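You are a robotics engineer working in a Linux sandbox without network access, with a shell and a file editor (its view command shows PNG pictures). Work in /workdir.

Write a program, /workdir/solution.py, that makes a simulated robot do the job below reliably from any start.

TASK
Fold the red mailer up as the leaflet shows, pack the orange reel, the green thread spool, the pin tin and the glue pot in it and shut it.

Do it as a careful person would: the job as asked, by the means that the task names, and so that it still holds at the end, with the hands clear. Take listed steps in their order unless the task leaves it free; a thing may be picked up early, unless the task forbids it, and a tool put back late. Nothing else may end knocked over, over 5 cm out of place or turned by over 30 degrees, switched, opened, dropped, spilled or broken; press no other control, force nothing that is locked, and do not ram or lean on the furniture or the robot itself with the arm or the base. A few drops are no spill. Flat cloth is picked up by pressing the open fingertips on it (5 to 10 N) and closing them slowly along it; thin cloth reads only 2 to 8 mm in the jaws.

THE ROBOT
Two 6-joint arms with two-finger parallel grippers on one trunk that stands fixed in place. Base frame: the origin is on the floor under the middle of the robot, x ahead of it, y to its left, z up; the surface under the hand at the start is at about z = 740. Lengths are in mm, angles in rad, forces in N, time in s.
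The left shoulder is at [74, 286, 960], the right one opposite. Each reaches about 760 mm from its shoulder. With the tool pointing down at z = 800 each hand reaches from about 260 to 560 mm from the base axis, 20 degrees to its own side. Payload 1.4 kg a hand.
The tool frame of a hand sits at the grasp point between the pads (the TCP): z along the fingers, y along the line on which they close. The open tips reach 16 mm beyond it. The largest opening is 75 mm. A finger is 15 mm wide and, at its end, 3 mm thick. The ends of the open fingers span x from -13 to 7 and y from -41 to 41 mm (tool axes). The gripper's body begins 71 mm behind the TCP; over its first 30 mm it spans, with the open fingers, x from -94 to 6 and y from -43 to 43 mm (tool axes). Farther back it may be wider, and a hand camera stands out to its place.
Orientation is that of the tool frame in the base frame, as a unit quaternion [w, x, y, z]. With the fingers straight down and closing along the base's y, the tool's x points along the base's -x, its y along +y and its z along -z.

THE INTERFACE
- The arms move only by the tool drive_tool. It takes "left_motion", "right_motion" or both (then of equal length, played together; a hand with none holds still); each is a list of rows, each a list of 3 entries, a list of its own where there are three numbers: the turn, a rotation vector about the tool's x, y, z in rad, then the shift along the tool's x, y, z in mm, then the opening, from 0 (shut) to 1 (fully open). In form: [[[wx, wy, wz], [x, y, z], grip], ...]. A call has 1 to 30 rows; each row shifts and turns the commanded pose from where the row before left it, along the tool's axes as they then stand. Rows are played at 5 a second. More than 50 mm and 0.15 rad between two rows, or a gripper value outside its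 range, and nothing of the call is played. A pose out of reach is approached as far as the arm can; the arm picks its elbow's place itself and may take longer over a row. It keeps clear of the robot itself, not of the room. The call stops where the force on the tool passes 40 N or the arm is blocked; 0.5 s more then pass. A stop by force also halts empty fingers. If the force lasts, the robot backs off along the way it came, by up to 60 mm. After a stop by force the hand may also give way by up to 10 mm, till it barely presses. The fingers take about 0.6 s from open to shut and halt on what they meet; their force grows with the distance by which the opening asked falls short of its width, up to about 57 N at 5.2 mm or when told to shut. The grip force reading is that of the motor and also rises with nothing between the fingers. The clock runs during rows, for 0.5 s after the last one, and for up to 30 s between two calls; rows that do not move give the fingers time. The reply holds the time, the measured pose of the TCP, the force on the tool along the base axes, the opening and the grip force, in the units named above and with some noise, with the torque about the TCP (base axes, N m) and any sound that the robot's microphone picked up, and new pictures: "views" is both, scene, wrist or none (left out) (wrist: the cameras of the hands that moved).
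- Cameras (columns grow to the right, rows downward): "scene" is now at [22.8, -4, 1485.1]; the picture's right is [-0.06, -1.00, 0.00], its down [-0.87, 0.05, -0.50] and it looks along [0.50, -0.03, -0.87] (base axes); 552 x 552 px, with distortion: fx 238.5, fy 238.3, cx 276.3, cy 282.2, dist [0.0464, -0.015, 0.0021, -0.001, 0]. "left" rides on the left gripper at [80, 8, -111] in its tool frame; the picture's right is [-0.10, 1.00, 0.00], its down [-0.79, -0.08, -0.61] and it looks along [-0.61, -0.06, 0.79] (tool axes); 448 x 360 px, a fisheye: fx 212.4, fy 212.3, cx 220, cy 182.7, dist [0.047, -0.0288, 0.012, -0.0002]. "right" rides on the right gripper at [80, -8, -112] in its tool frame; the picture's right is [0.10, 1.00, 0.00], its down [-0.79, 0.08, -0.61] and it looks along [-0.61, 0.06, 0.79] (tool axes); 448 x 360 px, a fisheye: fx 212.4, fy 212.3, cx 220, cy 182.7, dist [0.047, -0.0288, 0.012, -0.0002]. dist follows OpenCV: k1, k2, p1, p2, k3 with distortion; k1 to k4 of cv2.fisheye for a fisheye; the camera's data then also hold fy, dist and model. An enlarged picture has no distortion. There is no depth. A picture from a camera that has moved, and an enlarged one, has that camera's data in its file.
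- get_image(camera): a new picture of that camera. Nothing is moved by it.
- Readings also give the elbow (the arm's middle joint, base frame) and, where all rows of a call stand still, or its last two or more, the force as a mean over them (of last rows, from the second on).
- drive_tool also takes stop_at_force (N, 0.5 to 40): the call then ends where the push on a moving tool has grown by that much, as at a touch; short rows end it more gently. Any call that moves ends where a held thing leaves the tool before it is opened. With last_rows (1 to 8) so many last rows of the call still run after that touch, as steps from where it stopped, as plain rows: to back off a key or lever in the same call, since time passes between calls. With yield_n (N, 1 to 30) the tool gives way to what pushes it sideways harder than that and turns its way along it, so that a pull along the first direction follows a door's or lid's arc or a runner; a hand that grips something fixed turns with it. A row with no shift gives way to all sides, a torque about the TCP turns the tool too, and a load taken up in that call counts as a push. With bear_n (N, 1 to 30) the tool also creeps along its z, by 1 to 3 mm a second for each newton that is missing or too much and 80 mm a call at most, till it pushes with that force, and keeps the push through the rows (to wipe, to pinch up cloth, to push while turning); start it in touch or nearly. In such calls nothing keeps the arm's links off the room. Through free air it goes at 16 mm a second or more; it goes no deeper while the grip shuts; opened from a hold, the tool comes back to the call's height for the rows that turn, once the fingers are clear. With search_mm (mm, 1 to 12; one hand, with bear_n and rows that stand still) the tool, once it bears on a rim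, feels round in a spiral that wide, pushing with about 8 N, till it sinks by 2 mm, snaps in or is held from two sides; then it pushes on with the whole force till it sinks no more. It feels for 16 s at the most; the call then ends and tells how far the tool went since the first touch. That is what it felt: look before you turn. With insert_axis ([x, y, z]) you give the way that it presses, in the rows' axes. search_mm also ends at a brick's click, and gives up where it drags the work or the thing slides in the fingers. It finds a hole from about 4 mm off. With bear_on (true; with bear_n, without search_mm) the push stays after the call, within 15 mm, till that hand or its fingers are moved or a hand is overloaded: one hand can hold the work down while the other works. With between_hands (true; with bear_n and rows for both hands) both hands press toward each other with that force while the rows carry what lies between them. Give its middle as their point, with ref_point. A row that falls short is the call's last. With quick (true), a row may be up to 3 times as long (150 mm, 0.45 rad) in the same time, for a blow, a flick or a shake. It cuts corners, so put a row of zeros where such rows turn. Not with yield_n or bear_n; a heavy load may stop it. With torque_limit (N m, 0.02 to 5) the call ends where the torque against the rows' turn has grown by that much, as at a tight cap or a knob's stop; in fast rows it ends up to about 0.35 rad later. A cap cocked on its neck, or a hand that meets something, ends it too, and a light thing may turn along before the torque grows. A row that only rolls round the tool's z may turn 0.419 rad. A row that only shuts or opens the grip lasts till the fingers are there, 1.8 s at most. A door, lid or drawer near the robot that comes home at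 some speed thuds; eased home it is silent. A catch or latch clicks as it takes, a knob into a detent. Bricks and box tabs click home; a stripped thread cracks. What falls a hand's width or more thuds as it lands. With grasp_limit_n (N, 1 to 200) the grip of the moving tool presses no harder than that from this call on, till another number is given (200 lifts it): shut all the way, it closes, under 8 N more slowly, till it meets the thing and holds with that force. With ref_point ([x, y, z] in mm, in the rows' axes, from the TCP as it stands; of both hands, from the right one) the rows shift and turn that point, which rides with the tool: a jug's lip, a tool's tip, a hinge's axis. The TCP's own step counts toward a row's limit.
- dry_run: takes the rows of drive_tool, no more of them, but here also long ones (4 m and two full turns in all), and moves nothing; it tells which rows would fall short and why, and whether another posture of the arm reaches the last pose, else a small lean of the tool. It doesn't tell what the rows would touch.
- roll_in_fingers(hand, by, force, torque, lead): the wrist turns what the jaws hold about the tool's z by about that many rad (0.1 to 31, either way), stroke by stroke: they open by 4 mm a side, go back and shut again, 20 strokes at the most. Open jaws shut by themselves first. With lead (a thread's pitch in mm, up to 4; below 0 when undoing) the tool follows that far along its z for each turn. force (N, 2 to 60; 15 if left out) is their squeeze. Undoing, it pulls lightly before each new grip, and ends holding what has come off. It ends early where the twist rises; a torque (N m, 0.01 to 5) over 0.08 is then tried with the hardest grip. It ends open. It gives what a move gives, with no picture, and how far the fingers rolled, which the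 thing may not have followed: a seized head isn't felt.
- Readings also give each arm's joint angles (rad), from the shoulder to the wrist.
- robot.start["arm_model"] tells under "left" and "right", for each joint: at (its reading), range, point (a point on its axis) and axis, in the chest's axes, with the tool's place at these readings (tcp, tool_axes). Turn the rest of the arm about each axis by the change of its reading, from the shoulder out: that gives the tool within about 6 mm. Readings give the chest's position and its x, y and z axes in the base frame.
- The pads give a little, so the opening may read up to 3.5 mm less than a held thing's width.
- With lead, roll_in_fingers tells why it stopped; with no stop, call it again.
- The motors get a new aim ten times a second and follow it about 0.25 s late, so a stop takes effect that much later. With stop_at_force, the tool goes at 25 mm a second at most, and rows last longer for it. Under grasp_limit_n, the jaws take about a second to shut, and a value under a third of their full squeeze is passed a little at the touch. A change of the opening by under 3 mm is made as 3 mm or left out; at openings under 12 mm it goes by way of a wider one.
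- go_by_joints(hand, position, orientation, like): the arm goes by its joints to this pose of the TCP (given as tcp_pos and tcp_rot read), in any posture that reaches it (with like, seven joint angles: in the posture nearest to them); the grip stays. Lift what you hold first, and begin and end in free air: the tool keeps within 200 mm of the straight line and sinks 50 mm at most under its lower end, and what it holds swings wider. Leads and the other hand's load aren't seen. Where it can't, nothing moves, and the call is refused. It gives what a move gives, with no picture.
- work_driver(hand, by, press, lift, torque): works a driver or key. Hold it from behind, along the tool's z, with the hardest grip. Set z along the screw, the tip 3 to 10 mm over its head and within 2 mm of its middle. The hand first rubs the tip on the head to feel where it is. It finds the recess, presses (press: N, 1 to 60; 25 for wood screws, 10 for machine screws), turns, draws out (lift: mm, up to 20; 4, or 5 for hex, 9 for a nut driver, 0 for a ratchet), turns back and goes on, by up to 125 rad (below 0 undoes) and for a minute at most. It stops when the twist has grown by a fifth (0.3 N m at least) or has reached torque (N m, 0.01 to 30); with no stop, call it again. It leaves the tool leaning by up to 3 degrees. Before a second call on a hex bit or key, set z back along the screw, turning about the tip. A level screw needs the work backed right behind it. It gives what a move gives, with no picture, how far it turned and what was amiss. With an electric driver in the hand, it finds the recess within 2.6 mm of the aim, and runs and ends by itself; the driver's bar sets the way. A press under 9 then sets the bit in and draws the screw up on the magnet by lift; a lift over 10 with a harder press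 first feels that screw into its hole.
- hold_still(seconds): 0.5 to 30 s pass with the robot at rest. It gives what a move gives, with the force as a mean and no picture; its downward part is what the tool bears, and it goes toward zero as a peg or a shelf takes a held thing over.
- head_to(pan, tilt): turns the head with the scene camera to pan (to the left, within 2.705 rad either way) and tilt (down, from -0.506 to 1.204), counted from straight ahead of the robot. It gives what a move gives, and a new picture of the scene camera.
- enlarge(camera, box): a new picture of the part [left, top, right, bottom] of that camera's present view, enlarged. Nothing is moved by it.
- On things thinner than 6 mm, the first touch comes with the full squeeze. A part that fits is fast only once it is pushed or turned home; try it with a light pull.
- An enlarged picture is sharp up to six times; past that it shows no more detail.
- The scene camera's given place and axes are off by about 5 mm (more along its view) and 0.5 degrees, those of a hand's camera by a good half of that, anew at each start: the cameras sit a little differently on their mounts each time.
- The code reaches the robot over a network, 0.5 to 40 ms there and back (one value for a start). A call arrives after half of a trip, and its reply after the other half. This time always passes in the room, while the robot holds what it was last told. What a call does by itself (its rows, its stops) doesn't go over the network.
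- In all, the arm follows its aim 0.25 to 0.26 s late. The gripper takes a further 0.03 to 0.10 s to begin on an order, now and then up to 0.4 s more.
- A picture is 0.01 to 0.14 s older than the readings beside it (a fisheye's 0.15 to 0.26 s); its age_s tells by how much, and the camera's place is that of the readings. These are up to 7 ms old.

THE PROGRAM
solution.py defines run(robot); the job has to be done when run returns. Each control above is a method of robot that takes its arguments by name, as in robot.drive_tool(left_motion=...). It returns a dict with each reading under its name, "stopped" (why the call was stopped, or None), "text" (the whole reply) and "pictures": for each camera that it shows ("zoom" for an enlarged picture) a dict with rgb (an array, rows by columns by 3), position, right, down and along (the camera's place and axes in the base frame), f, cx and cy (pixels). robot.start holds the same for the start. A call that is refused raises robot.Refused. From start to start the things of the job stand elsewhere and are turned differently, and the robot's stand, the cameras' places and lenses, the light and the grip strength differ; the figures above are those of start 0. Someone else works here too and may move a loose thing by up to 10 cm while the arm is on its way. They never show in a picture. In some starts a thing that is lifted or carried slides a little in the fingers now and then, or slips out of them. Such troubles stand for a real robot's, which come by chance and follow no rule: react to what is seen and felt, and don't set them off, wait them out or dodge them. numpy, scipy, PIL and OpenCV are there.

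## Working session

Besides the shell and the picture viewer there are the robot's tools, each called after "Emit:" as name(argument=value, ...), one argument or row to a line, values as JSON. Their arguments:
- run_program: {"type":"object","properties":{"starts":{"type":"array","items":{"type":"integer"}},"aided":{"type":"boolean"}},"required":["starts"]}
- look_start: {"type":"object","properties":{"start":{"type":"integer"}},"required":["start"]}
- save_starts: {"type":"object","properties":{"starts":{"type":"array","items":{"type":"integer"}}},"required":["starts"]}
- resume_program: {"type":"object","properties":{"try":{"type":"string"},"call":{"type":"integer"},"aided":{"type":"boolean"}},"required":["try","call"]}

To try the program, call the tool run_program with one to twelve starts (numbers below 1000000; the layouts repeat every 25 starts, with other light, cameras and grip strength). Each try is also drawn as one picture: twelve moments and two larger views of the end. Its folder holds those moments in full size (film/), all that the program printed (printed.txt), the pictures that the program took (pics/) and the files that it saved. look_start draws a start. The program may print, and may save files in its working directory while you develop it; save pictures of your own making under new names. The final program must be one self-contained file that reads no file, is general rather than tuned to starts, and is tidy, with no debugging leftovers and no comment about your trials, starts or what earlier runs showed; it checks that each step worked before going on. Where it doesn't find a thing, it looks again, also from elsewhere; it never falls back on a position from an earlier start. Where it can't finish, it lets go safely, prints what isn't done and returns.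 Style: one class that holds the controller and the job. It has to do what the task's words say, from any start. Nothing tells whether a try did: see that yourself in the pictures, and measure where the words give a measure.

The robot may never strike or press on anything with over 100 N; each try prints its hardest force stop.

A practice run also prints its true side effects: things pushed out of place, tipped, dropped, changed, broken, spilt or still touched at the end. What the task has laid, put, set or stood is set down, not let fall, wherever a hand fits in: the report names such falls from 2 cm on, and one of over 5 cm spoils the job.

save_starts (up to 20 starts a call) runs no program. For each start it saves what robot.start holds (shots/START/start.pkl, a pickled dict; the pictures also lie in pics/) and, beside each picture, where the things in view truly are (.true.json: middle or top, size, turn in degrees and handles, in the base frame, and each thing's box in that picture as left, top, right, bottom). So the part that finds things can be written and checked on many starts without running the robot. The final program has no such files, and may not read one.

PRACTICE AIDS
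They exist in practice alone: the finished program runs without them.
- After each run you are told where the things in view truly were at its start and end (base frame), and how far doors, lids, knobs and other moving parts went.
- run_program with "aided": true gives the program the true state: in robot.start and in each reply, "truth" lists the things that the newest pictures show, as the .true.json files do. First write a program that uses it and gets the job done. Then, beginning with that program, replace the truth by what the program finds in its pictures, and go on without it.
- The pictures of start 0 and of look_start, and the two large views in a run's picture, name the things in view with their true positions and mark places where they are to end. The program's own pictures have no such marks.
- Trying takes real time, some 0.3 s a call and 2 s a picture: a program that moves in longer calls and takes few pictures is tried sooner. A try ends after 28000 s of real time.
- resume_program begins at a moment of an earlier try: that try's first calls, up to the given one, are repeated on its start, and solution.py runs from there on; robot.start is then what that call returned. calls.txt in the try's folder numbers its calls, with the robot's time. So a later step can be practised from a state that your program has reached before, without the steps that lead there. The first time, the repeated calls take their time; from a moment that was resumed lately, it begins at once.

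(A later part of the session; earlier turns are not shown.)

View /workdir/pics/m2.png

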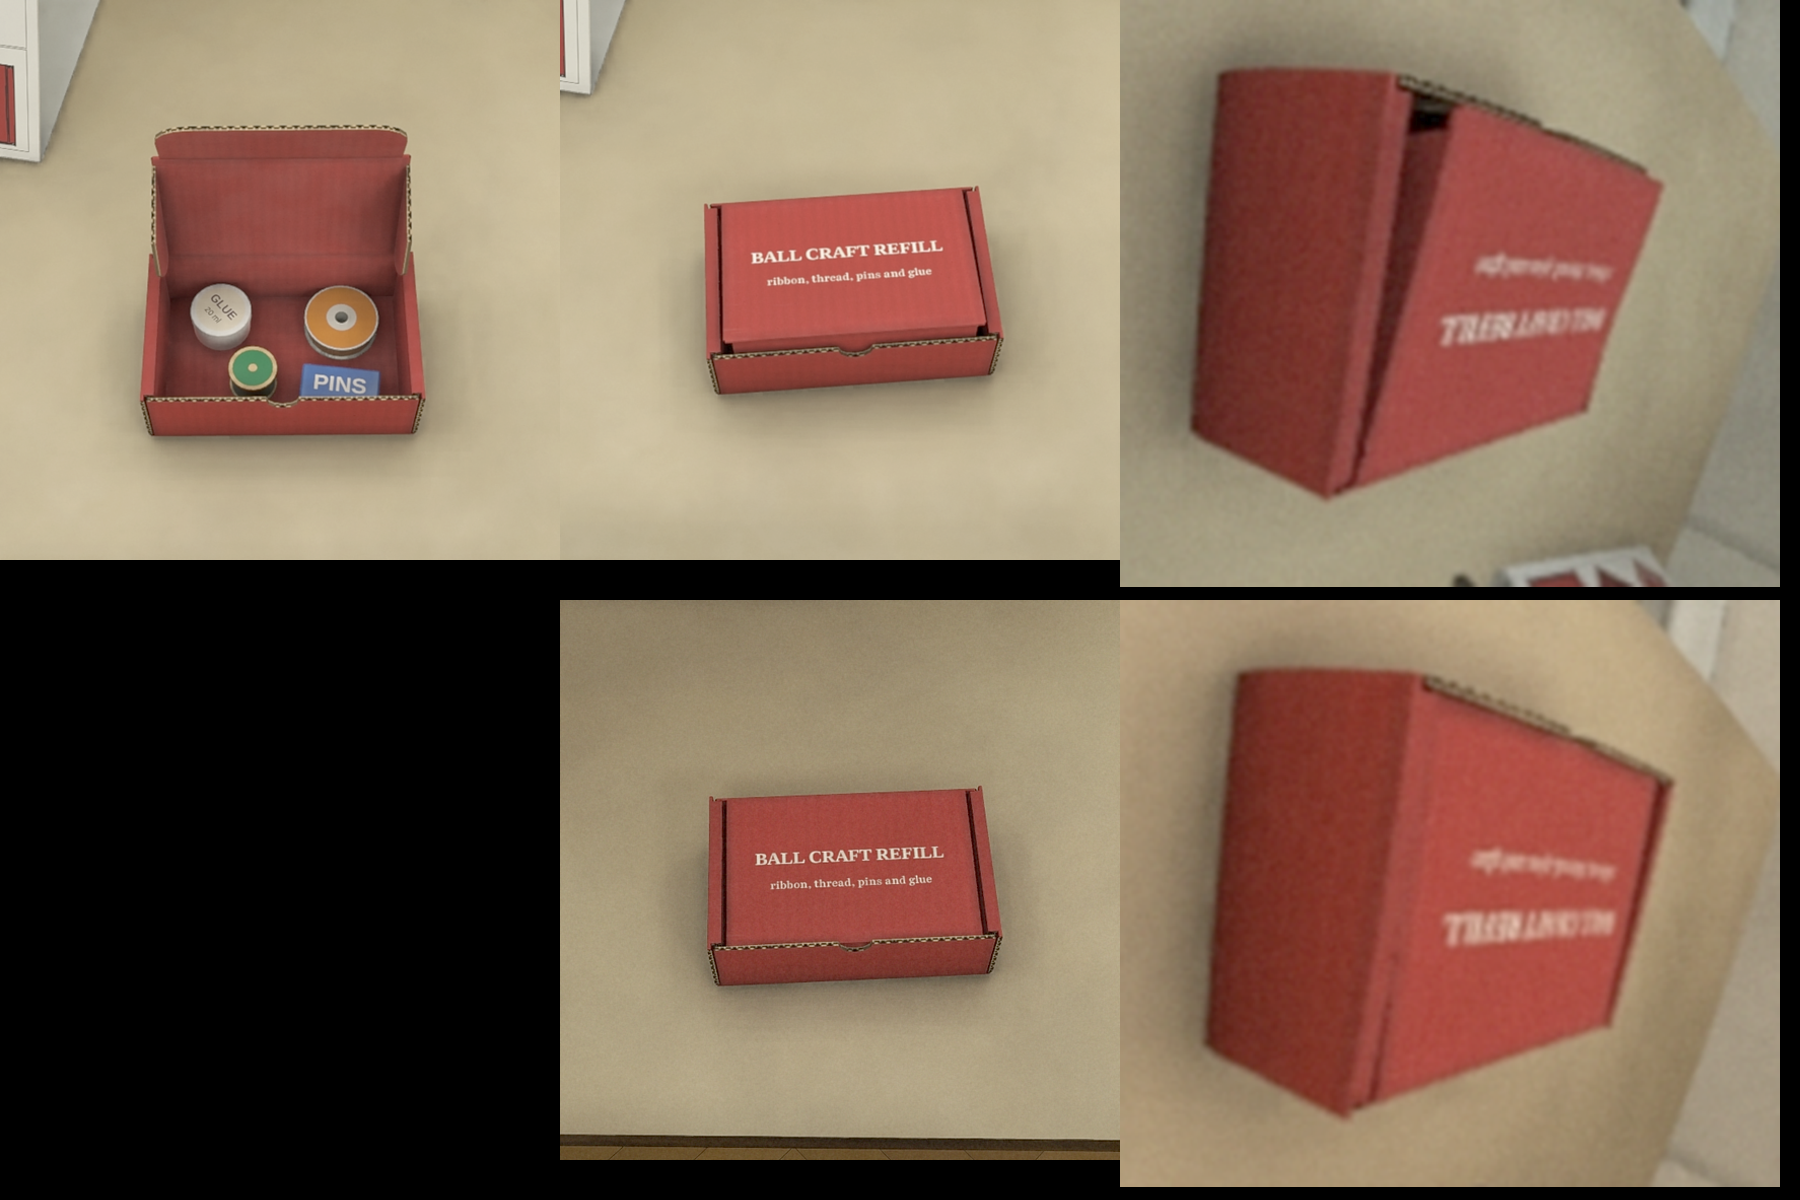

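```bash
cd /workdir && sed -n 1340,1750p solution.py
```

```text
    def wing_is_in(self, hand):
        wing = 'wing', -SIDE[hand]
        self.survey({wing: 30, 'lid': 10, 'flap': 15})
        return self.folds[wing] > 82

    # ---------------------------------------------------------------- finding, picking up and setting aside the items

    def map_table(self):
        """Note where the table has room to set a thing down, and where its near edge is."""
        view = self.overview()
        grid = table_grid((480, 0), (400, 750), 5)
        top = laid_on(grid, view, view.table | silhouette(view, self.pose, self.folds))
        top = cv2.morphologyEx(top, cv2.MORPH_CLOSE, cv2.getStructuringElement(cv2.MORPH_ELLIPSE, (19, 19)))
        self.room = grid[5 * cv2.distanceTransform(top, cv2.DIST_L2, 5) > 50]
        self.table_edge = np.median(self.room[:, 0][np.unique(self.room[:, 1], return_index=True)[1]]) - 50

    def spot(self, item, view, middle, half, least=0.5):
        """Note an item's place if the view shows it in this area."""
        score, place, yaw, size = max(((*spot_item(view, item, size, middle, half, max(half) / 200 + 0.4), size)
                                       for size in item.sizes[:None if item.upset else 1]), key=itemgetter(0))
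        if score > least:
            item.place, item.yaw, item.size = place, yaw, size
            item.hand = item.hand or ('left' if place[1] > self.pose[1] else 'right')
        return score > least

    def search_table(self, item, least):
        """Look for an item from the head: where it last was, then all over the table."""
        side = SIDE[item.hand] if item.hand else 1
        areas = [((500, y * side), (320, 240)) for y in (330, -330, 0, 620, -620)]
        return any(self.spot(item, self.close_up(table_grid(middle, half, 20).reshape(-1, 3), 5), middle, half, least)
                   for middle, half in ([] if item.place is None else [(item.place[:2], (130, 130))]) + areas)

    def find_item(self, item):
        """Find an item; if it does not show, look again with the hands elsewhere, and be less strict."""
        if self.search_table(item, 0.5):
            return
        self.swing(**{hand: self.altered(self.parked(hand), (-190, 60 * SIDE[hand], 40)) for hand in HANDS})
        found = self.search_table(item, 0.5) or self.search_table(item, 0.3)
        self.stand_back()
        if not found:
            raise RuntimeError(f'the {item.name} is not to be seen')

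    @staticmethod
    def at_item(place, grip, opening=OPEN, up=0.0):
        """The waypoint of a grip on an item that stands at this place."""
        return stop(spin(grip.heading) @ [grip.past, 0, 0] + [*place[:2], TABLE + 8 + up],
                    pointing(grip.heading, grip.tilt), opening)

    def ease_of(self, item, place, grip):
        """How well a grip at a place suits the arm and keeps clear of the other things; below 0 it won't do."""
        goal = self.at_item(place, grip)
        margin = min(self.posture(item.hand, pose)[1] for pose in (goal, self.drawn_back(goal, 60)))
        parts = goal.point + np.array([[0, 42, -5], [0, -42, -5], [86, 0, -135]]) @ goal.tool.T
        things = [(other.place, other.size[0] / 2, other.size[2]) for other in self.items
                  if other is not item and other.place is not None]
        things.append((self.at([0, 0, 0]), 105, 0.7 * self.folds['front']))
        gaps = [np.hypot(np.maximum(np.linalg.norm((parts - centre)[:, :2], axis=1) - radius, 0),
                         np.maximum(parts[:, 2] - TABLE - height, 0)) - [6, 6, 24] for centre, radius, height in things]
        return min(100 * margin - 4, np.min(gaps[:-1] if self.folds['front'] < 45 else gaps, initial=25))

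    def grips_on(self, item, packing):
        """The grips on an item that will do, best first. To be packed it needs a given one."""
        oblong = item.size[0] > item.size[1]
        turns = range(90, 450, 180 if packing else 90) if oblong else range(0, 360, 15)
        outward = np.degrees(np.arctan2(item.place[1] - 300 * SIDE[item.hand], item.place[0] - 60))
        grips = [SimpleNamespace(heading=wrap(item.yaw + turned), turned=turned, tilt=tilt,
                                 past=item.past if packing else 4, width=item.size[turned % 180 != 90])
                 for turned in turns for tilt in ([item.tilt] if packing else (5, 15, 24, 30, 35, 40, 44))]
        for grip in grips:
            grip.ease = self.ease_of(item, item.place, grip)
        return sorted((grip for grip in grips if grip.ease > 0),
                      key=lambda grip: abs(grip.tilt - 28) / 4 + abs(wrap(grip.heading - outward)) / 12 - grip.ease)

    def draw_in(self, item):
        """Hook shut fingertips over the far edge of an item that is out of reach of a grip, and drag it nearer."""
        hand, side = item.hand, SIDE[item.hand]
        heading = np.degrees(np.arctan2(item.place[1] - 300 * side, item.place[0] - 60))
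        outward, round_one = spin(heading)[:, 0], item.size[0] == item.size[1]
        half = 0.5 / np.abs(spin(heading if round_one else item.yaw).T @ outward / item.size).max()
        hook = stop(item.place + (half + 8) * outward + [0, 0, item.size[2] / 2],
                    pointing(heading + 15 * side, 63, -90 * side), 0, (0, 0, -3))
        self.swing(rest=0, **{hand: self.drawn_back(self.altered(hook, (0, 0, 20)), 70)})
        self.follow(hand, [self.altered(hook, (0, 0, up)) for up in (25, 12, 6)])
        self.move(3, **{hand: hook})
        self.move(4, **{hand: [self.altered(hook, -by * outward, push=hook.push - 2 * outward) for by in (12, 110)]})
        self.move(5, rest=0, **{hand: self.altered(hook, [0, 0, 25] - 107 * outward)})

    def pick(self, item, grip):
        """Close in on an item, check from the hand that it is still there, and take it."""
        hand = item.hand
        self.swing(rest=0, **{hand: self.drawn_back(self.at_item(item.place, grip, up=50), 60)})
        self.move(rest=2, **{hand: self.drawn_back(self.at_item(item.place, grip), 35)})
        score, place, _ = spot_item(self.hand_view(hand), item, item.size, item.place[:2], (70, 70), 1)
        if score < 0.4 or np.linalg.norm(place - item.place) > 26:
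            raise RuntimeError(f'the {item.name} is no longer where it was')
        offset = spin(grip.heading).T @ (place - item.place)
        item.place = place - spin(grip.heading) @ np.clip(offset, (-5, -5, 0), (grip.tilt / 4, 5, 0))
        self.follow(hand, [self.at_item(item.place, grip, up=up) for up in (26, 10, 0)], 8)
        self.grip(hand, 0)
        if abs(self.arms[hand].width - grip.width + 1) > 7:
            raise RuntimeError(f'the grip missed the {item.name}')
        self.load = SimpleNamespace(item=item, hand=hand, grip=grip, place=item.place)
        self.move(10, rest=0, **{hand: self.at_item(item.place, grip, 0, 36)})

    def still_holds(self):
        """Whether the load is still between the jaws. If it is lost, it may have landed on edge."""
        item = self.load.item
        if self.arms[self.load.hand].width < min(item.size) - 6:
            self.load, item.upset = None, len(item.sizes) > 1
        return bool(self.load)

    def let_go(self, by=8):
        """Open the jaws round what they have set down, once it is sure that they still hold it."""
        item, hand = self.load.item, self.load.hand
        if not self.still_holds():
            raise RuntimeError(f'the {item.name} has slipped out of the fingers')
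        self.load = None
        self.grip(hand, min(self.arms[hand].width + by + 2, OPEN))

    def put_down(self, place, grip):
        """Set the held item down on the table."""
        item, hand = self.load.item, self.load.hand
        self.move(25, rest=0, **{hand: self.at_item(place, grip, 0, 36)})
        self.move(6, **{hand: self.at_item(place, grip, 0)})
        item.place = np.r_[place[:2], TABLE + item.size[2] / 2]
        self.let_go(30)

    def put_back(self):
        """Take the held item back to where it was picked up, unless it is lost."""
        hand = self.load.hand
        if not self.still_holds():
            return
        if abs(self.fingertip(hand)[1] - self.pose[1]) < 150 and self.folds['front'] > 45:
            lifted = self.altered(self.arms[hand].goal, (-20, 0, TABLE + 95 - self.fingertip(hand)[2]), opening=0)
            self.move(12, rest=0, **{hand: [lifted, self.aside(hand, lifted)]})
        self.put_down(self.load.place, self.load.grip)

    def parking(self, item, grip, edge, tilt):
        """A free place beyond the lane's edge for an item, and how to hold it there to leave it ready for packing."""
        spots = self.room[(SIDE[item.hand] * (self.room[:, 1] - edge) > 0) & (self.room[:, 0] > 380)]
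        for other in self.items:
            if other is not item:
                spots = spots[np.linalg.norm((spots - other.place)[:, :2], axis=1) > 105]
        oblong = item.size[0] > item.size[1]

        def merit(down):
            askew = abs(wrap(2 * (down.heading - grip.turned + 90))) / 8 if oblong else abs(down.heading) / 40
            return min(self.ease_of(item, place, down), 12) - askew

        for place in sorted(spots, key=lambda spot: np.hypot(spot[0] - 410, 2 * (spot[1] - edge)))[:1200:20]:
            down = max((SimpleNamespace(**{**vars(grip), 'heading': heading, 'tilt': tilt})
                        for heading in range(-120, 121, 10)), key=merit)
            if self.ease_of(item, place, down) > 4:
                return place, down
        raise RuntimeError(f'there is no room for the {item.name}')

    def set_aside(self, item, lane):
        """Get an item out of the lane (least and most y) in which the mailer is folded, ready to be packed.

        One that may stand on edge is set down at a slant, from which it lies down flat.
        """
        hand, side = item.hand, SIDE[item.hand]
        edge = lane[side > 0] + side * item.size[0] / 2
        for _ in range(6):
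            self.find_item(item)
            clear = side * (item.place[1] - edge) > -12 and not item.upset
            if clear and any(grip.ease > 8 for grip in self.grips_on(item, True)):
                return
            grips = self.grips_on(item, False)
            tipping = [grip for grip in grips if item.upset and grip.turned % 180 == 90 and grip.tilt >= 30]
            if grips:
                grip = (tipping or grips)[0]
                place, down = self.parking(item, grip, edge, grip.tilt - 36 * bool(tipping))
                self.pick(item, grip)
                self.put_down(place, down)
                item.upset &= not tipping
            else:
                self.draw_in(item)
            self.rise(hand, by=60)
            self.stand_back(hand)
        raise RuntimeError(f'the {item.name} cannot be set aside')

    def clear_lane(self):
        """Move the items out of the way of the blank as it is slid into place, and of the hands that fold it."""
        self.map_table()
        swept = np.vstack([face for pose in slide_way(self.pose, LID_RIGHT) for face in corners(pose, FLAT)])
        lane = min(-380, swept[:, 1].min() - 30), max(330, swept[:, 1].max() + 30)
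        for item in self.items:
            self.find_item(item)
        for item in sorted(self.items, key=lambda item: -abs(item.place[1])):
            self.set_aside(item, lane)

    # ---------------------------------------------------------------- packing

    def in_box(self, item, out, ahead, up=0.0, opening=0.0):
        return self.beside(item.hand, out, CARD + 8 + up, item.tilt, opening, ahead=ahead, roll=0, veer=90)

    def gate(self, item, out, opening=0.0):
        """Waypoints from beside the box to over its front wall, in front of the wings."""
        return [self.in_box(item, 190, -40, 36, opening), self.in_box(item, 160, -40, 78, opening),
                self.in_box(item, out, -40, 78, opening)]

    def lower_in(self, item, out, ahead, up=0.0, opening=0.0):
        """Waypoints from over the front wall down into the box."""
        return [self.in_box(item, out, max(ahead - 34, item.past + item.size[1] / 2 - 47), 66, opening),
                self.in_box(item, out, ahead, up, opening)]

    def leave_box(self, item, out, ahead):
        hand, opening = item.hand, self.arms[item.hand].goal.opening
        self.move(12, rest=0, **{hand: self.lower_in(item, out, ahead, 0, opening)[0]})
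        self.move(rest=0, **{hand: self.gate(item, out, opening)[:0:-1]})
        self.stand_back(hand)

    def inside(self, item):
        """Where an item is (out, ahead) from the box's middle."""
        ahead, left, _ = spin((self.pose[2] + 45) % 90 - 45).T @ (item.place - self.at([0, 0, 0]))
        return SIDE[item.hand] * left, ahead

    def set_in(self, item):
        """Take an item from the table and set it down in the box."""
        hand, (out, ahead) = item.hand, np.add(item.entry, [0, item.past])
        grip = self.grips_on(item, True)[0]
        self.pick(item, grip)
        self.move(25, **{hand: self.gate(item, out)[0]})
        self.make_sure()
        self.move(20, rest=0, **{hand: self.gate(item, out)[1:]})
        self.move(8, rest=0, **{hand: self.lower_in(item, out, ahead, 5)})
        out, ahead = np.add(item.spot, [0, item.past])
        self.move(5, **{hand: [self.in_box(item, out, ahead, 5), self.in_box(item, out, ahead, -1)]})
        item.place = self.in_box(item, *item.spot).point
        self.let_go()
        self.leave_box(item, out, ahead)

    def stroke_for(self, item):
        """From and to how far out a fingertip must go to stow an item; None if it need not, or finds no room."""
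        out, reach = self.inside(item)[0], item.size[0] / 2 + 0.2 * item.size[2]
        way = np.sign(item.stowed - out)
        start, end = out - way * (reach + 9), item.stowed - way * reach
        if abs(item.stowed - out) > 7 and abs(start) < 70:
            return start, end

    def shove(self, item, start, end):
        """Push an item sideways over the box's floor."""
        hand, way, ahead = item.hand, np.sign(end - start), np.clip(self.inside(item)[1], -16, 24) + 5
        self.swing(rest=0, **{hand: self.gate(item, start)[1]})
        self.move(rest=0, **{hand: self.gate(item, start)[2]})
        self.move(10, rest=0, **{hand: self.lower_in(item, start, ahead)})
        self.follow(hand, [self.in_box(item, out, ahead) for out in np.linspace(start, end, 3)], 4)
        self.move(6, rest=0, **{hand: self.in_box(item, end - 6 * way, ahead)})
        self.leave_box(item, end - 6 * way, ahead)

    def pack(self, item):
        """Get an item to its place in the box."""
        for _ in range(5):
            self.carry()
            if not self.spot(item, self.view, self.pose[:2], (60, 95), 0.2):
                self.set_aside(item, (-200, 200))
                self.set_in(item)
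            elif self.stroke_for(item):
                self.shove(item, *self.stroke_for(item))
            else:
                return
        raise RuntimeError(f'the {item.name} does not come to its place in the box')

    # ---------------------------------------------------------------- shutting

    def on_cover(self, panel, lid, flap, distance):
        """A point (ahead, up) of the lid's or the flap's outer face, that far past their crease; its inward normal."""
        axes, origin = panel_frames([0, 0, 0], {**self.folds, 'back': 90, 'lid': lid, 'flap': flap})[panel]
        return (axes @ [0, 225.2 + distance, -2] + origin - [0, 0, TABLE])[1:], axes[1:, 2]

    def at_cover(self, point, tilt, opening, push, finger=-1, out=0):
        """A waypoint for the right hand's lower (-1) or upper (1) fingertip, coming from the front."""
        return self.beside('right', out, point[1], tilt, opening, finger, ahead=point[0], roll=-90, veer=62,
                           forward=push[0], lift=push[1])

    def backstop(self, out=0, ahead=64, force=0.0):
        """A waypoint for the left hand behind the back wall."""
        return self.beside('left', out, 40, 55 - out / 12, ahead=ahead, veer=out / 7 - 5, forward=-force)

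    def tuck_flap(self):
        """Fold the flap and swing the lid down with one fingertip, till the flap is in behind the front wall.

        At first the tip drags the lid by friction, so its push on the flap must not ease.
        """
        def on_edge(lid, flap, press=0.0, off=0.0):
            tilt = 80 - max(lid, ajar)
            cos, sin = np.cos(np.radians(tilt + 3)), np.sin(np.radians(tilt + 3))
            edge = self.on_cover('flap', max(lid, ajar), flap, 52.8)[0]
            return self.at_cover(edge + [13 * sin - off * cos, 13 * cos + off * sin - 1.6], tilt, 62,
                                 [press * cos, -press * sin])

        def on_face(lid, flap, opening=62, drive=0.0):
            point, normal = self.on_cover('flap', max(lid, ajar), flap, 37)
            return self.at_cover(point, 81 - 1.04 * max(lid, ajar), opening,
                                 (3.8 + drive / 3) * normal + drive * normal[::-1] * [1, -1])

        def astride(lid, flap):
            (lower, inward), (upper, down) = self.on_cover('flap', lid, flap, 37), self.on_cover('lid', lid, flap, -22)
            level, rise = (upper - lower) * [1.13, 1]
            return self.at_cover(lower, np.degrees(np.arctan2(rise, level)), np.hypot(level, rise),
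                                 4.6 * inward + 2.6 * down)

        self.swing(rest=0, left=self.backstop(150, 80))
        self.move(rest=0, left=self.backstop(0, 73))
        self.follow('left', [self.backstop(0, ahead) for ahead in (69, 66, 64)])
        ajar, flap = min(self.folds['lid'] + self.folds['back'] - 90, 46), self.folds['flap']
        self.swing(rest=0, right=self.aside('right', on_edge(ajar, flap, off=40)))
        self.move(rest=0, right=on_edge(ajar, flap, off=40))
        self.follow('right', [on_edge(ajar, flap, off=14), on_edge(ajar, flap, off=8)])
        self.move(4, right=[on_edge(ajar, flap + 2, 2)] + [on_edge(lid, fold, 3.5) for lid, fold in
                                                           ((0, 42), (1, 58), (3, 76)) if fold > flap + 5])
        lead, shift = np.zeros(3), np.zeros(3)
        for number, goal in enumerate([on_face(10, 82), on_face(22, 82), on_face(34, 82), on_face(43, 86),
                                       on_face(44, 100, 56, 0.8), on_face(44, 114, 47, 1.6),
                                       astride(51, 115), astride(58, 114), astride(64, 112), astride(71, 108)]):
            force = max(0, goal.push[0] - 1.2)
            self.move(5, right=self.altered(goal, lead + shift, push=goal.push), left=self.backstop(force=force))
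            shift = np.maximum(self.fingertip('left') - self.backstop().point, 0) * [1, 0, 0]
            lead = np.clip(lead + 0.5 * (goal.point + shift - self.fingertip('right', goal.finger)), -12, 12)
            if number < 3:
                lead -= min(lead @ goal.push, 0) * goal.push / (goal.push @ goal.push)
        if np.linalg.norm(goal.point + shift - self.fingertip('right', goal.finger)) > 15:
            self.move(5, right=[astride(58, 114), astride(51, 115), on_face(44, 100, 56), on_face(40, 70)])
            raise RuntimeError('the lid does not go down')

    def press_lid(self):
        """Swing the lower finger clear of the front wall and press the lid home under the upper one."""
        def on_lid(lid, press):
            point, normal = self.on_cover('lid', lid, 90, -22)
            return self.at_cover(point, 36, 64, press * normal, 1, -12)

        self.move(4, right=on_lid(72, 3), left=self.altered(self.arms['left'].goal, (4, 0, 0)))
        self.move(3, right=[on_lid(80, 3.5), on_lid(88, 4), on_lid(90, 9)])
        self.move(4, rest=0, right=[on_lid(90, 0), self.altered(on_lid(90, 0), (-5, 0, 25))])
        self.move(15, rest=0, right=self.altered(on_lid(90, 0), (-10, -200, 90)),
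                  left=[self.backstop(0, 73), self.backstop(170, 74)])
        self.stand_back()

    def shut(self):
        """Shut the lid, with its wings inside the side walls and its flap inside the front wall."""
        if self.folds['lid'] < 20:
            self.carry()
            self.survey({'lid': 10, 'flap': 20})
            self.folds['flap'] = min(self.folds['flap'], 33)
        self.tuck_flap()
        self.press_lid()
        self.folds.update(lid=90, flap=90)

    def is_shut(self):
        """Look from above and from the side how far the lid and its flap are folded."""
        self.survey({'lid': 50})
        if self.folds['lid'] > 55:
            pose = self.pose
            self.swing(rest=2, right=self.beside('right', 160, 95, 45, OPEN, ahead=45, veer=0))
            self.fit_mailer(self.hand_view('right'), {'lid': 50, 'flap': 45})
            self.pose = pose
            self.stand_back('right')
        return self.folds['lid'] > 84

    # ---------------------------------------------------------------- the job

    def achieve(self, act, check):
        """Take a step till it has worked, standing back after each setback. A step without a check checks itself."""
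        for _ in range(4):
            try:
                try:
                    act()
                    if not check:
                        return True
                except SETBACKS as setback:
                    print('Setback:', setback)
                    self.retreat()
                if check and check():
                    return True
            except SETBACKS as setback:
                print('Setback:', setback)
                self.retreat()
        return False

    def steps(self):
        """The steps of the job: what each does, how, and how it is checked."""
        steps = [('finding the mailer', self.calibrate, None),
                 ('making room for it', self.clear_lane, None),
                 ('creasing the tuck flap', self.lift_flap, self.flap_is_up),
                 ('raising the front and back walls', self.raise_walls, self.walls_are_up)]
        for what, act, check in (('turning in the {} ears', self.turn_ears, self.ears_are_in),
                                 ('rolling the {} side', self.roll_side, self.side_is_fast),
                                 ('folding the {} wing', self.turn_wing, self.wing_is_in)):
            steps += [(what.format(hand), partial(act, hand), partial(check, hand)) for hand in HANDS[::-1]]
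        steps += [(f'packing the {item.name}', partial(self.pack, item), None) for item in self.items]
        return steps + [('shutting the lid', self.shut, self.is_shut)]

    def run(self):
        steps = self.steps()
        for index, (_, act, check) in enumerate(steps):
            if not self.achieve(act, check):
                print('Not done:', ', '.join(step[0] for step in steps[index:]))
                return
        print('The mailer is folded, packed and shut.')


def run(robot):
    MailerPacker(robot).run()
```

```bash
cd /workdir && cat mk.sh final.sh; ls -t | head -40; ls src 2>/dev/null; sed -n 1,140p solution.py
```

```text
#!/bin/bash
# ./mk.sh [checkpoint.pkl|-] [extra python line] [experiment.py]: builds solution.py from src/
cd /workdir
cat src/*.py $3 > solution.py
echo "$2" >> solution.py
if [ -n "$1" ] && [ "$1" != - ]; then python3 -c "
import base64,zlib,pickle,sys
b=open('$1','rb').read(); open('solution.py','a').write('\nSTATE=%r\n'%base64.b64encode(zlib.compress(b))); print('resume at call',pickle.loads(b)['calls'])"; fi
python3 -c "import ast;ast.parse(open('/workdir/solution.py').read())"
python3 -m pyflakes solution.py 2>/dev/null | head
#!/bin/bash
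# builds the stripped solution.py
cd /workdir
cat src/*.py | grep -v '#DBG$' | python3 -c "
import sys,re
s=sys.stdin.read()
s=re.sub(r'\n{3,}(?=    )','\n\n',s)
s=re.sub(r'\n+(?=(def|class) )','\n\n\n',s)
s=re.sub(r'\n{4,}','\n\n\n',s)
open('${1:-solution.py}','w').write(s)"
python3 -m pyflakes ${1:-solution.py}; awk 'length>120{print FILENAME":"FNR": "length}' ${1:-solution.py}; grep -n "DBG\|self.log\|truth\|verbose\|peek\|\.where(\|told" ${1:-solution.py}; wc -l ${1:-solution.py}
pics
runs
final_v1.py
solution.py
lidt.py
ends.py
src
names.py
final.sh
e2.py
t14.py
e1.py
fin.py
hs.py
t13.py
t12.py
lib.py
cagesim.py
earlog.py
frw.py
roll.py
ex
ears.py
pry.py
M.py
sides.py
V.sh
ed.py
off.py
mk.sh
t.py
t11.py
t10.py
S.sh
t8.py
t9.py
dry.py
t7.py
t6.py
t5.py
00_head.py
05_box.py
10_geom.py
20_vis.py
25_find.py
30_ctrl.py
40_see.py
50_blank.py
60_fold.py
70_items.py
80_shut.py
99_run.py
"""Fold the red mailer, pack the four things in it and shut it.

Lengths are in mm, forces in N and angles in degrees, but for joint angles (rad).
The box frame lies on the table under the middle of the mailer's floor: y points to the lid, z up.
"""
import re
from functools import partial
from itertools import takewhile
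from operator import itemgetter
from types import SimpleNamespace

import cv2
import numpy as np
from scipy.optimize import least_squares
from scipy.spatial.transform import Rotation

TABLE = 740.0
HANDS = ('left', 'right')
SIDE = {'left': 1, 'right': -1}
OTHER = {'left': 'right', 'right': 'left'}
TIP = 16.0
OPEN = 75.0
# A step that goes amiss raises a RuntimeError; the other errors come of pictures that make no sense.
SETBACKS = RuntimeError, ValueError, IndexError, ArithmeticError, cv2.error

# The arm: joint ranges, and how its soft joints differ from their commands and their readings.
JOINT_MIN = np.array([-2.583, -1.536, 0.035, -1.536, 0.035, -2.059])
JOINT_MAX = np.array([3.019, 2.059, 3.054, 1.536, 3.107, 2.059])
STIFFNESS = np.array([80.0, 80.0, 80.0, 10.0, 10.0, 10.0])
FRICTION = np.array([4.5, 5.0, 16.0, 21.0, 17.5, 13.5]) / 1000
LOAD_FRICTION = np.array([0.0, 2.3, 0.0, 0.0, 0.0, 0.0]) / 1000
DROOP = np.array([0.0, 3.0, 4.0, -1.0, 0.0, 0.0]) / 1000
BACKLASH = np.radians([0.16, 0.1, 0.05, 0.2, 0.2, 0.23])
FLEX = np.radians([0.0, 0.04, 0.07, 0.05, 0.0, 0.0])
# How far off each calibrated figure may be: joint zeros, then shift and turn of the arm's seat and the camera's mount.
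ARM_SPREAD = np.r_[np.radians([0.6, 0.8, 0.6, 3, 2.5, 2.5]), [3] * 3, [0.006] * 3, [4] * 3, [0.005] * 3]
NEUTRAL = np.array([0.0, 0.6, 1.5, 1.04, 1.57, 0.0])
CAMERA = np.array([80.0, 0.0, -111.0])
TRUNK_CORNER = np.array([185.0, 0.0, 875.0])
APEX = np.array([5.0, 39.4, TIP])

CARD = 3.0


def mirrored(half):
    return half + [(-x, y) for x, y in half[::-1] if x]


def blank_panels():
    """The panels of the flat blank, each with its parent, the foot of its hinge and its outline."""
    flap = [(76.5, 225.2), (76.5, 260), (74.1, 269), (67.5, 275.6), (58.5, 278)]
    panels = {'floor': (None, None, mirrored([(93.3, -56.5), (93.3, 56.5)])),
              'front': ('floor', (0, -56.5), mirrored([(0, -104), (7.8, -107), (11, -115), (90, -115), (90, -56.5)])),
              'back': ('floor', (0, 56.5), mirrored([(90, 56.5), (90, 115.8)])),
              'lid': ('back', (0, 115.8), mirrored([(82, 115.8), (82, 225.2)])),
              'flap': ('lid', (0, 225.2), mirrored(flap))}
    ear = [(90, 59), (140, 59), (142.5, 62.5), (142.5, 97), (118, 111.5), (90, 113)]
    wing = [(82, 116), (100, 124), (116, 140), (126, 156), (132, 167), (132, 201), (82, 219)]
    for side in (1, -1):
        for name, parent, hinge, outline in (
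                ('front ear', 'front', 89.9, [(x, -y) for x, y in ear[::-1]]),
                ('back ear', 'back', 89.9, ear),
                ('wing', 'lid', 82, wing),
                ('outer', 'floor', 93.3, [(93.3, -57.7), (152.2, -57.7), (152.2, 57.7), (93.3, 57.7)]),
                ('top', ('outer', side), 152.2, [(152.2, -54), (159, -54), (159, 54), (152.2, 54)]),
                ('inner', ('top', side), 159, [(159, -53.7), (217, -51), (217, 51), (159, 53.7)])):
            panels[name, side] = parent, (side * hinge, 0), [(side * x, y) for x, y in outline[::side]]
    return {name: (parent, hinge, np.array(outline, float)) for name, (parent, hinge, outline) in panels.items()}


PANELS = blank_panels()
FLAT = {name: 0.0 for name in PANELS if name != 'floor'}
EARS = [(ear, side) for ear in ('front ear', 'back ear') for side in (1, -1)]
MIDDLE = np.array([0.0, 57.0, 0.0])
WALL_HINGE = 56.5, 2

# Notches in the flat blank's outline: where a fingertip sits, and from where it gets there. Two that face each other
# make a cage, in which the blank has to follow the fingertips.
EAR_ROOT, THUMB_CUT = [(-148, -63, 0), (-157, -72, 0)], [(0, -109, 0), (0, -124, 0)]
WING_ROOT, FLAP_ROOT = [(103, 119, 0), (121, 125, 0)], [(83, 227, 0), (91, 236, 0)]
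CAGES = [np.array(pair[::order]) * [side, 1, 1] for side in (1, -1) for order in (1, -1) for pair in (
    (EAR_ROOT, np.negative(EAR_ROOT)), (EAR_ROOT, WING_ROOT), (EAR_ROOT, FLAP_ROOT), (THUMB_CUT, WING_ROOT),
    (np.multiply(WING_ROOT, [-1, 1, 1]), WING_ROOT))]

# The poses (x, y, yaw) in which the mailer is worked on.
LID_RIGHT, LID_AWAY = np.array([400.0, 30.0, 180.0]), np.array([410.0, 0.0, -90.0])

# Places (x, y toward the hand's side, height) and leans (heading toward that side, tilt) to calibrate from.
VIEWPOINTS = [(360, 200, 150, 0, 0), (400, 240, 90, -90, 18), (330, 150, 100, -40, 30), (440, 130, 90, 0, 22),
              (300, 70, 110, -90, 5), (390, 110, 80, -90, 38), (290, 240, 90, 20, 12), (380, 60, 130, -50, 15)]


# What is to be packed, in this order. Each has its size as it lies flat and as it may land after a slip,
# and a least and a most warmth, yellowness and lightness.
# The hand holds it with this tilt and its tips that far past the middle, lowers it into the box at entry (out, ahead)
# and sets it down at spot; then it is shoved sideways till it is stowed that far out.
ITEMS = [dict(name='pin tin', sizes=[(56, 38, 17), (56, 17, 38), (38, 17, 56)], least=(-1, -1.5, -1.5),
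              most=(-0.12, -0.33, 1), tilt=33, past=17, entry=(8, -24), spot=(16, -24), stowed=43),
         dict(name='orange reel', sizes=[(54, 54, 16)], least=(0.13, 0.08, -1.2), most=(0.8, 1.5, 1),
              tilt=44, past=5, entry=(16, 20), spot=(-14, 26), stowed=-44),
         dict(name='glue pot', sizes=[(44, 44, 26)], least=(-0.2, -0.32, -0.7), most=(0.06, -0.075, 2),
              tilt=44, past=5, entry=(-20, 22), spot=(-20, 29), stowed=-48),
         dict(name='green thread spool', sizes=[(34, 34, 26)], least=(-1.5, -0.12, -1.6), most=(-0.2, 0.6, 1),
              tilt=33, past=4, entry=(21, -14), spot=(21, -14), stowed=21)]


def turn(vector):
    """Rotation matrix of a rotation vector (rad)."""
    return cv2.Rodrigues(np.asarray(vector, float))[0]


def spin(degrees):
    return turn([0, 0, np.radians(degrees)])


def between(first, second):
    """Rotation vector that takes one frame to another, in the first one's axes."""
    return Rotation.from_matrix(first.T @ second).as_rotvec()


def wrap(degrees):
    return (degrees + 180) % 360 - 180


def pointing(heading, tilt, roll=0.0):
    """Tool frame whose fingers point down, lean by tilt toward heading and are rolled about themselves."""
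    return spin(heading) @ turn([0, -np.radians(tilt), 0]) @ np.diag([-1.0, 1.0, -1.0]) @ spin(roll)


def chain(hand, q):
    """TCP, tool frame, and a point and the axis of each joint."""
    side = SIDE[hand]
    frame = turn([0, 0, -side * q[0]])
    across = frame[:, 1]
    points = [np.array([60.0, 300.0 * side, 960.0])]
    points.append(points[0] + 20 * frame[:, 0])
    for pitch, link in ((q[1], [0, 0, 264]), (q[2] - np.pi / 2, [245, 0, 60]), (q[3], [74, 0, 0])):
        frame = frame @ turn([0, pitch, 0])
        points.append(points[-1] + frame @ link)
    points.append(points[-1])
```

```bash
cd /workdir && cat src/80_shut.py src/99_run.py; cat lidt.py; cat ed.py; cat fin.py; ls runs | tail -60
```

```text
    # ---------------------------------------------------------------- shutting

    def on_cover(self, panel, lid, flap, distance):
        """A point (ahead, up) of the lid's or the flap's outer face, that far past their crease; its inward normal."""
        axes, origin = panel_frames([0, 0, 0], {**self.folds, 'back': 90, 'lid': lid, 'flap': flap})[panel]
        return (axes @ [0, 225.2 + distance, -2] + origin - [0, 0, TABLE])[1:], axes[1:, 2]

    def at_cover(self, point, tilt, opening, push, finger=-1, out=0):
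        """A waypoint for the right hand's lower (-1) or upper (1) fingertip, coming from the front."""
        return self.beside('right', out, point[1], tilt, opening, finger, ahead=point[0], roll=-90, veer=62,
                           forward=push[0], lift=push[1])

    def backstop(self, out=0, ahead=64, force=0.0):
        """A waypoint for the left hand behind the back wall."""
        return self.beside('left', out, 40, 55 - out / 12, ahead=ahead, veer=out / 7 - 5, forward=-force)

    def tuck_flap(self):
        """Fold the flap and swing the lid down with one fingertip, till the flap is in behind the front wall.

        At first the tip drags the lid by friction, so its push on the flap must not ease.
        """
        def on_edge(lid, flap, press=0.0, off=0.0):
            tilt = 80 - max(lid, ajar)
            cos, sin = np.cos(np.radians(tilt + 3)), np.sin(np.radians(tilt + 3))
            edge = self.on_cover('flap', max(lid, ajar), flap, 52.8)[0]
            return self.at_cover(edge + [13 * sin - off * cos, 13 * cos + off * sin - 1.6], tilt, 62,
                                 [press * cos, -press * sin])

        def on_face(lid, flap, opening=62, drive=0.0):
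            point, normal = self.on_cover('flap', max(lid, ajar), flap, 37)
            return self.at_cover(point, 81 - 1.04 * max(lid, ajar), opening,
                                 (3.8 + drive / 3) * normal + drive * normal[::-1] * [1, -1])

        def astride(lid, flap):
            (lower, inward), (upper, down) = self.on_cover('flap', lid, flap, 37), self.on_cover('lid', lid, flap, -22)
            level, rise = (upper - lower) * [1.13, 1]
            return self.at_cover(lower, np.degrees(np.arctan2(rise, level)), np.hypot(level, rise),
                                 4.6 * inward + 2.6 * down)

        self.swing(rest=0, left=self.backstop(150, 80))
        self.move(rest=0, left=self.backstop(0, 73))
        self.follow('left', [self.backstop(0, ahead) for ahead in (69, 66, 64)])
        self.where('left', 'stop' + self.told())  #DBG
        ajar, flap = min(self.folds['lid'] + self.folds['back'] - 90, 46), self.folds['flap']
        self.swing(rest=0, right=self.aside('right', on_edge(ajar, flap, off=40)))
        self.move(rest=0, right=on_edge(ajar, flap, off=40))
        self.follow('right', [on_edge(ajar, flap, off=14), on_edge(ajar, flap, off=8)])
        self.move(4, right=[on_edge(ajar, flap + 2, 2)] + [on_edge(lid, fold, 3.5) for lid, fold in
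                                                           ((0, 42), (1, 58), (3, 76)) if fold > flap + 5])
        self.where('right', 'edge' + self.told())  #DBG
        lead, shift = np.zeros(3), np.zeros(3)
        for number, goal in enumerate([on_face(10, 82), on_face(22, 82), on_face(34, 82), on_face(43, 86),
                                       on_face(44, 100, 56, 0.8), on_face(44, 114, 47, 1.6),
                                       astride(51, 115), astride(58, 114), astride(64, 112), astride(71, 108)]):
            force = max(0, goal.push[0] - 1.2)
            self.move(5, right=self.altered(goal, lead + shift, push=goal.push), left=self.backstop(force=force))
            shift = np.maximum(self.fingertip('left') - self.backstop().point, 0) * [1, 0, 0]
            lead = np.clip(lead + 0.5 * (goal.point + shift - self.fingertip('right', goal.finger)), -12, 12)
            if number < 3:
                lead -= min(lead @ goal.push, 0) * goal.push / (goal.push @ goal.push)
            self.where('right', f'{goal.opening:.0f}' + self.told())  #DBG
        self.peek()  #DBG
        if np.linalg.norm(goal.point + shift - self.fingertip('right', goal.finger)) > 15:
            self.move(5, right=[astride(58, 114), astride(51, 115), on_face(44, 100, 56), on_face(40, 70)])
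            raise RuntimeError('the lid does not go down')

    def press_lid(self):
        """Swing the lower finger clear of the front wall and press the lid home under the upper one."""
        def on_lid(lid, press):
            point, normal = self.on_cover('lid', lid, 90, -22)
            return self.at_cover(point, 36, 64, press * normal, 1, -12)

        self.move(4, right=on_lid(72, 3), left=self.altered(self.arms['left'].goal, (4, 0, 0)))
        self.where('right', self.told())  #DBG
        self.move(3, right=[on_lid(80, 3.5), on_lid(88, 4), on_lid(90, 9)])
        self.where('right', self.told())  #DBG
        self.move(4, rest=0, right=[on_lid(90, 0), self.altered(on_lid(90, 0), (-5, 0, 25))])
        self.move(15, rest=0, right=self.altered(on_lid(90, 0), (-10, -200, 90)),
                  left=[self.backstop(0, 73), self.backstop(170, 74)])
        self.stand_back()

    def shut(self):
        """Shut the lid, with its wings inside the side walls and its flap inside the front wall."""
        if self.folds['lid'] < 20:
            self.carry()
            self.survey({'lid': 10, 'flap': 20})
            self.folds['flap'] = min(self.folds['flap'], 33)
        self.tuck_flap()
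        self.press_lid()
        self.folds.update(lid=90, flap=90)

    def is_shut(self):
        """Look from above and from the side how far the lid and its flap are folded."""
        self.survey({'lid': 50})
        if self.folds['lid'] > 55:
            pose = self.pose
            self.swing(rest=2, right=self.beside('right', 160, 95, 45, OPEN, ahead=45, veer=0))
            self.fit_mailer(self.hand_view('right'), {'lid': 50, 'flap': 45})
            self.pose = pose
            self.stand_back('right')
        return self.folds['lid'] > 84

    # ---------------------------------------------------------------- the job

    def achieve(self, act, check):
        """Take a step till it has worked, standing back after each setback. A step without a check checks itself."""
        for _ in range(4):
            try:
                try:
                    act()
                    if not check:
                        return True
                except SETBACKS as setback:
                    print('Setback:', setback)
                    self.log('== SETBACK', setback if type(setback) is RuntimeError else __import__('traceback').format_exc()); self.peek('==')  #DBG
                    self.retreat()
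                if check and check():
                    return True
                self.log('== failed', self.told())  #DBG
            except SETBACKS as setback:
                print('Setback:', setback)
                self.log('== SETBACK2', setback if type(setback) is RuntimeError else __import__('traceback').format_exc())  #DBG
                self.retreat()
            if globals().get('ONCE'): break  #DBG
        return False

    def steps(self):
        """The steps of the job: what each does, how, and how it is checked."""
        steps = [('finding the mailer', self.calibrate, None),
                 ('making room for it', self.clear_lane, None),
                 ('creasing the tuck flap', self.lift_flap, self.flap_is_up),
                 ('raising the front and back walls', self.raise_walls, self.walls_are_up)]
        for what, act, check in (('turning in the {} ears', self.turn_ears, self.ears_are_in),
                                 ('rolling the {} side', self.roll_side, self.side_is_fast),
                                 ('folding the {} wing', self.turn_wing, self.wing_is_in)):
            steps += [(what.format(hand), partial(act, hand), partial(check, hand)) for hand in HANDS[::-1]]
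        steps += [(f'packing the {item.name}', partial(self.pack, item), None) for item in self.items]
        return steps + [('shutting the lid', self.shut, self.is_shut)]

    def run(self):
        steps = self.steps()
        names = 'cal lane flap walls ears1 ears side1 sides wing1 wings tin reel pot spool shut'.split()  #DBG
        for index, (_, act, check) in enumerate(steps):
            if hasattr(self, 'stage') and index <= names.index(self.stage): continue  #DBG
            if not self.achieve(act, check):
                print('Not done:', ', '.join(step[0] for step in steps[index:]))
                return
            self.stage = names[index]; self.log('==', self.stage, self.told()); self.checkpoint(self.stage)  #DBG
            if self.stage == globals().get('LAST'): return  #DBG
        print('The mailer is folded, packed and shut.')


def run(robot):
    if 'STATE' in globals(): j = MailerPacker(robot); j.restore(); return j.run()  #DBG
    MailerPacker(robot).run()
import sys,re,numpy as np,glob
for d in sorted(sum([glob.glob(f'/workdir/runs/{a}*') for a in sys.argv[1:]],[])):
  out=[]
  for l in open(d+'/log.txt'):
    m=re.match(r'#\d+ (edge|\d\d)\|',l)
    if m and ' e [' in l:
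        g=lambda k:int((re.search(' '+k+r'=(-?\d+)',l) or [0,'0'])[1])
        p,e=[np.array(s.split(),float) for s in re.search(r' r \[(.*?)\] e \[(.*?)\]',l).groups()]
        li,fl=np.radians([g('li')+g('bw')-90,g('tfl')]); c=np.array([56.5-109.4*np.sin(li),60.8+109.4*np.cos(li)]); dd=np.array([-np.sin(li+fl),np.cos(li+fl)]); n=np.array([-dd[1],dd[0]])
        out.append(f"{g('li'):2d}/{g('tfl'):3d} s{(p[1:]-c)@dd:2.0f} n{e[1:]@n:3.0f} t{e[1:]@dd:3.0f}|")
  print(d[-3:],' '.join(out[:11]))
def sub(p,a,b,n=1):
    p=__import__('glob').glob(f'/workdir/src/{p}*')[0]
    s=open(p).read(); assert a in s,(p,a); open(p,'w').write(s.replace(a,b) if n==0 else s.replace(a,b,n))
def between(p,a,b,new):
    p=__import__('glob').glob(f'/workdir/src/{p}*')[0]
    s=open(p).read(); i=s.index(a); k=s.index(b,i) if b else len(s); open(p,'w').write(s[:i]+new+s[k:])
import glob,re,numpy as np,sys,collections
np.set_printoptions(precision=0,suppress=True,linewidth=220)
num=lambda s:[float(x) for x in re.findall(r'-?\d+\.?\d*(?:e-?\d+)?',s.replace('float64',''))]
D=collections.defaultdict(list)
for f in sorted(sum((glob.glob(f'runs/{r}*/log.txt') for r in sys.argv[1:]),[])):
    n=0
    for l in open(f):
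        if ' survey ' in l: pose=num(l.split('survey')[1])[:3]
        if ' spot ' in l: s=num(l.split(' spot ')[1])
        if 'shoved' in l: n+=1
        if ' set [' in l: z=num(l.split('set')[1])[2]
        m=re.match(r'#\d+ == (tin|reel|pot|spool) ',l)
        if m:
            a=np.radians(pose[2]); d=np.array(s[1:3])-pose[:2]
            x,y=d@[np.cos(a),np.sin(a)],d@[-np.sin(a),np.cos(a)]
            D[m.group(1)].append([x,y,n,z,100*s[0]]); n=0
for k,v in D.items():
    v=np.array(v); print(k); 
    for name,c in zip('x y shoves z score'.split(),v.T): print('  ',name,c)
087_start103
087_start104
087_start113
087_start206
087_start207
087_start208
087_start209
087_start210
087_start211
087_start214
087_start215
087_start216
088_start208
089_start208
090_start208
091_start208
092_start208
092_start214
092_start217
092_start218
092_start219
092_start220
092_start221
092_start222
092_start223
092_start225
092_start226
092_start227
093_start225
094_start225
095_start220
096_start220
097_start228
097_start229
097_start231
097_start232
097_start233
097_start235
097_start236
097_start237
097_start238
097_start239
097_start240
097_start243
098_start237
099_start239
100_start239
101_start239
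102_start300
102_start301
102_start302
102_start305
102_start309
102_start316
102_start317
102_start319
102_start320
102_start321
102_start322
102_start324
```

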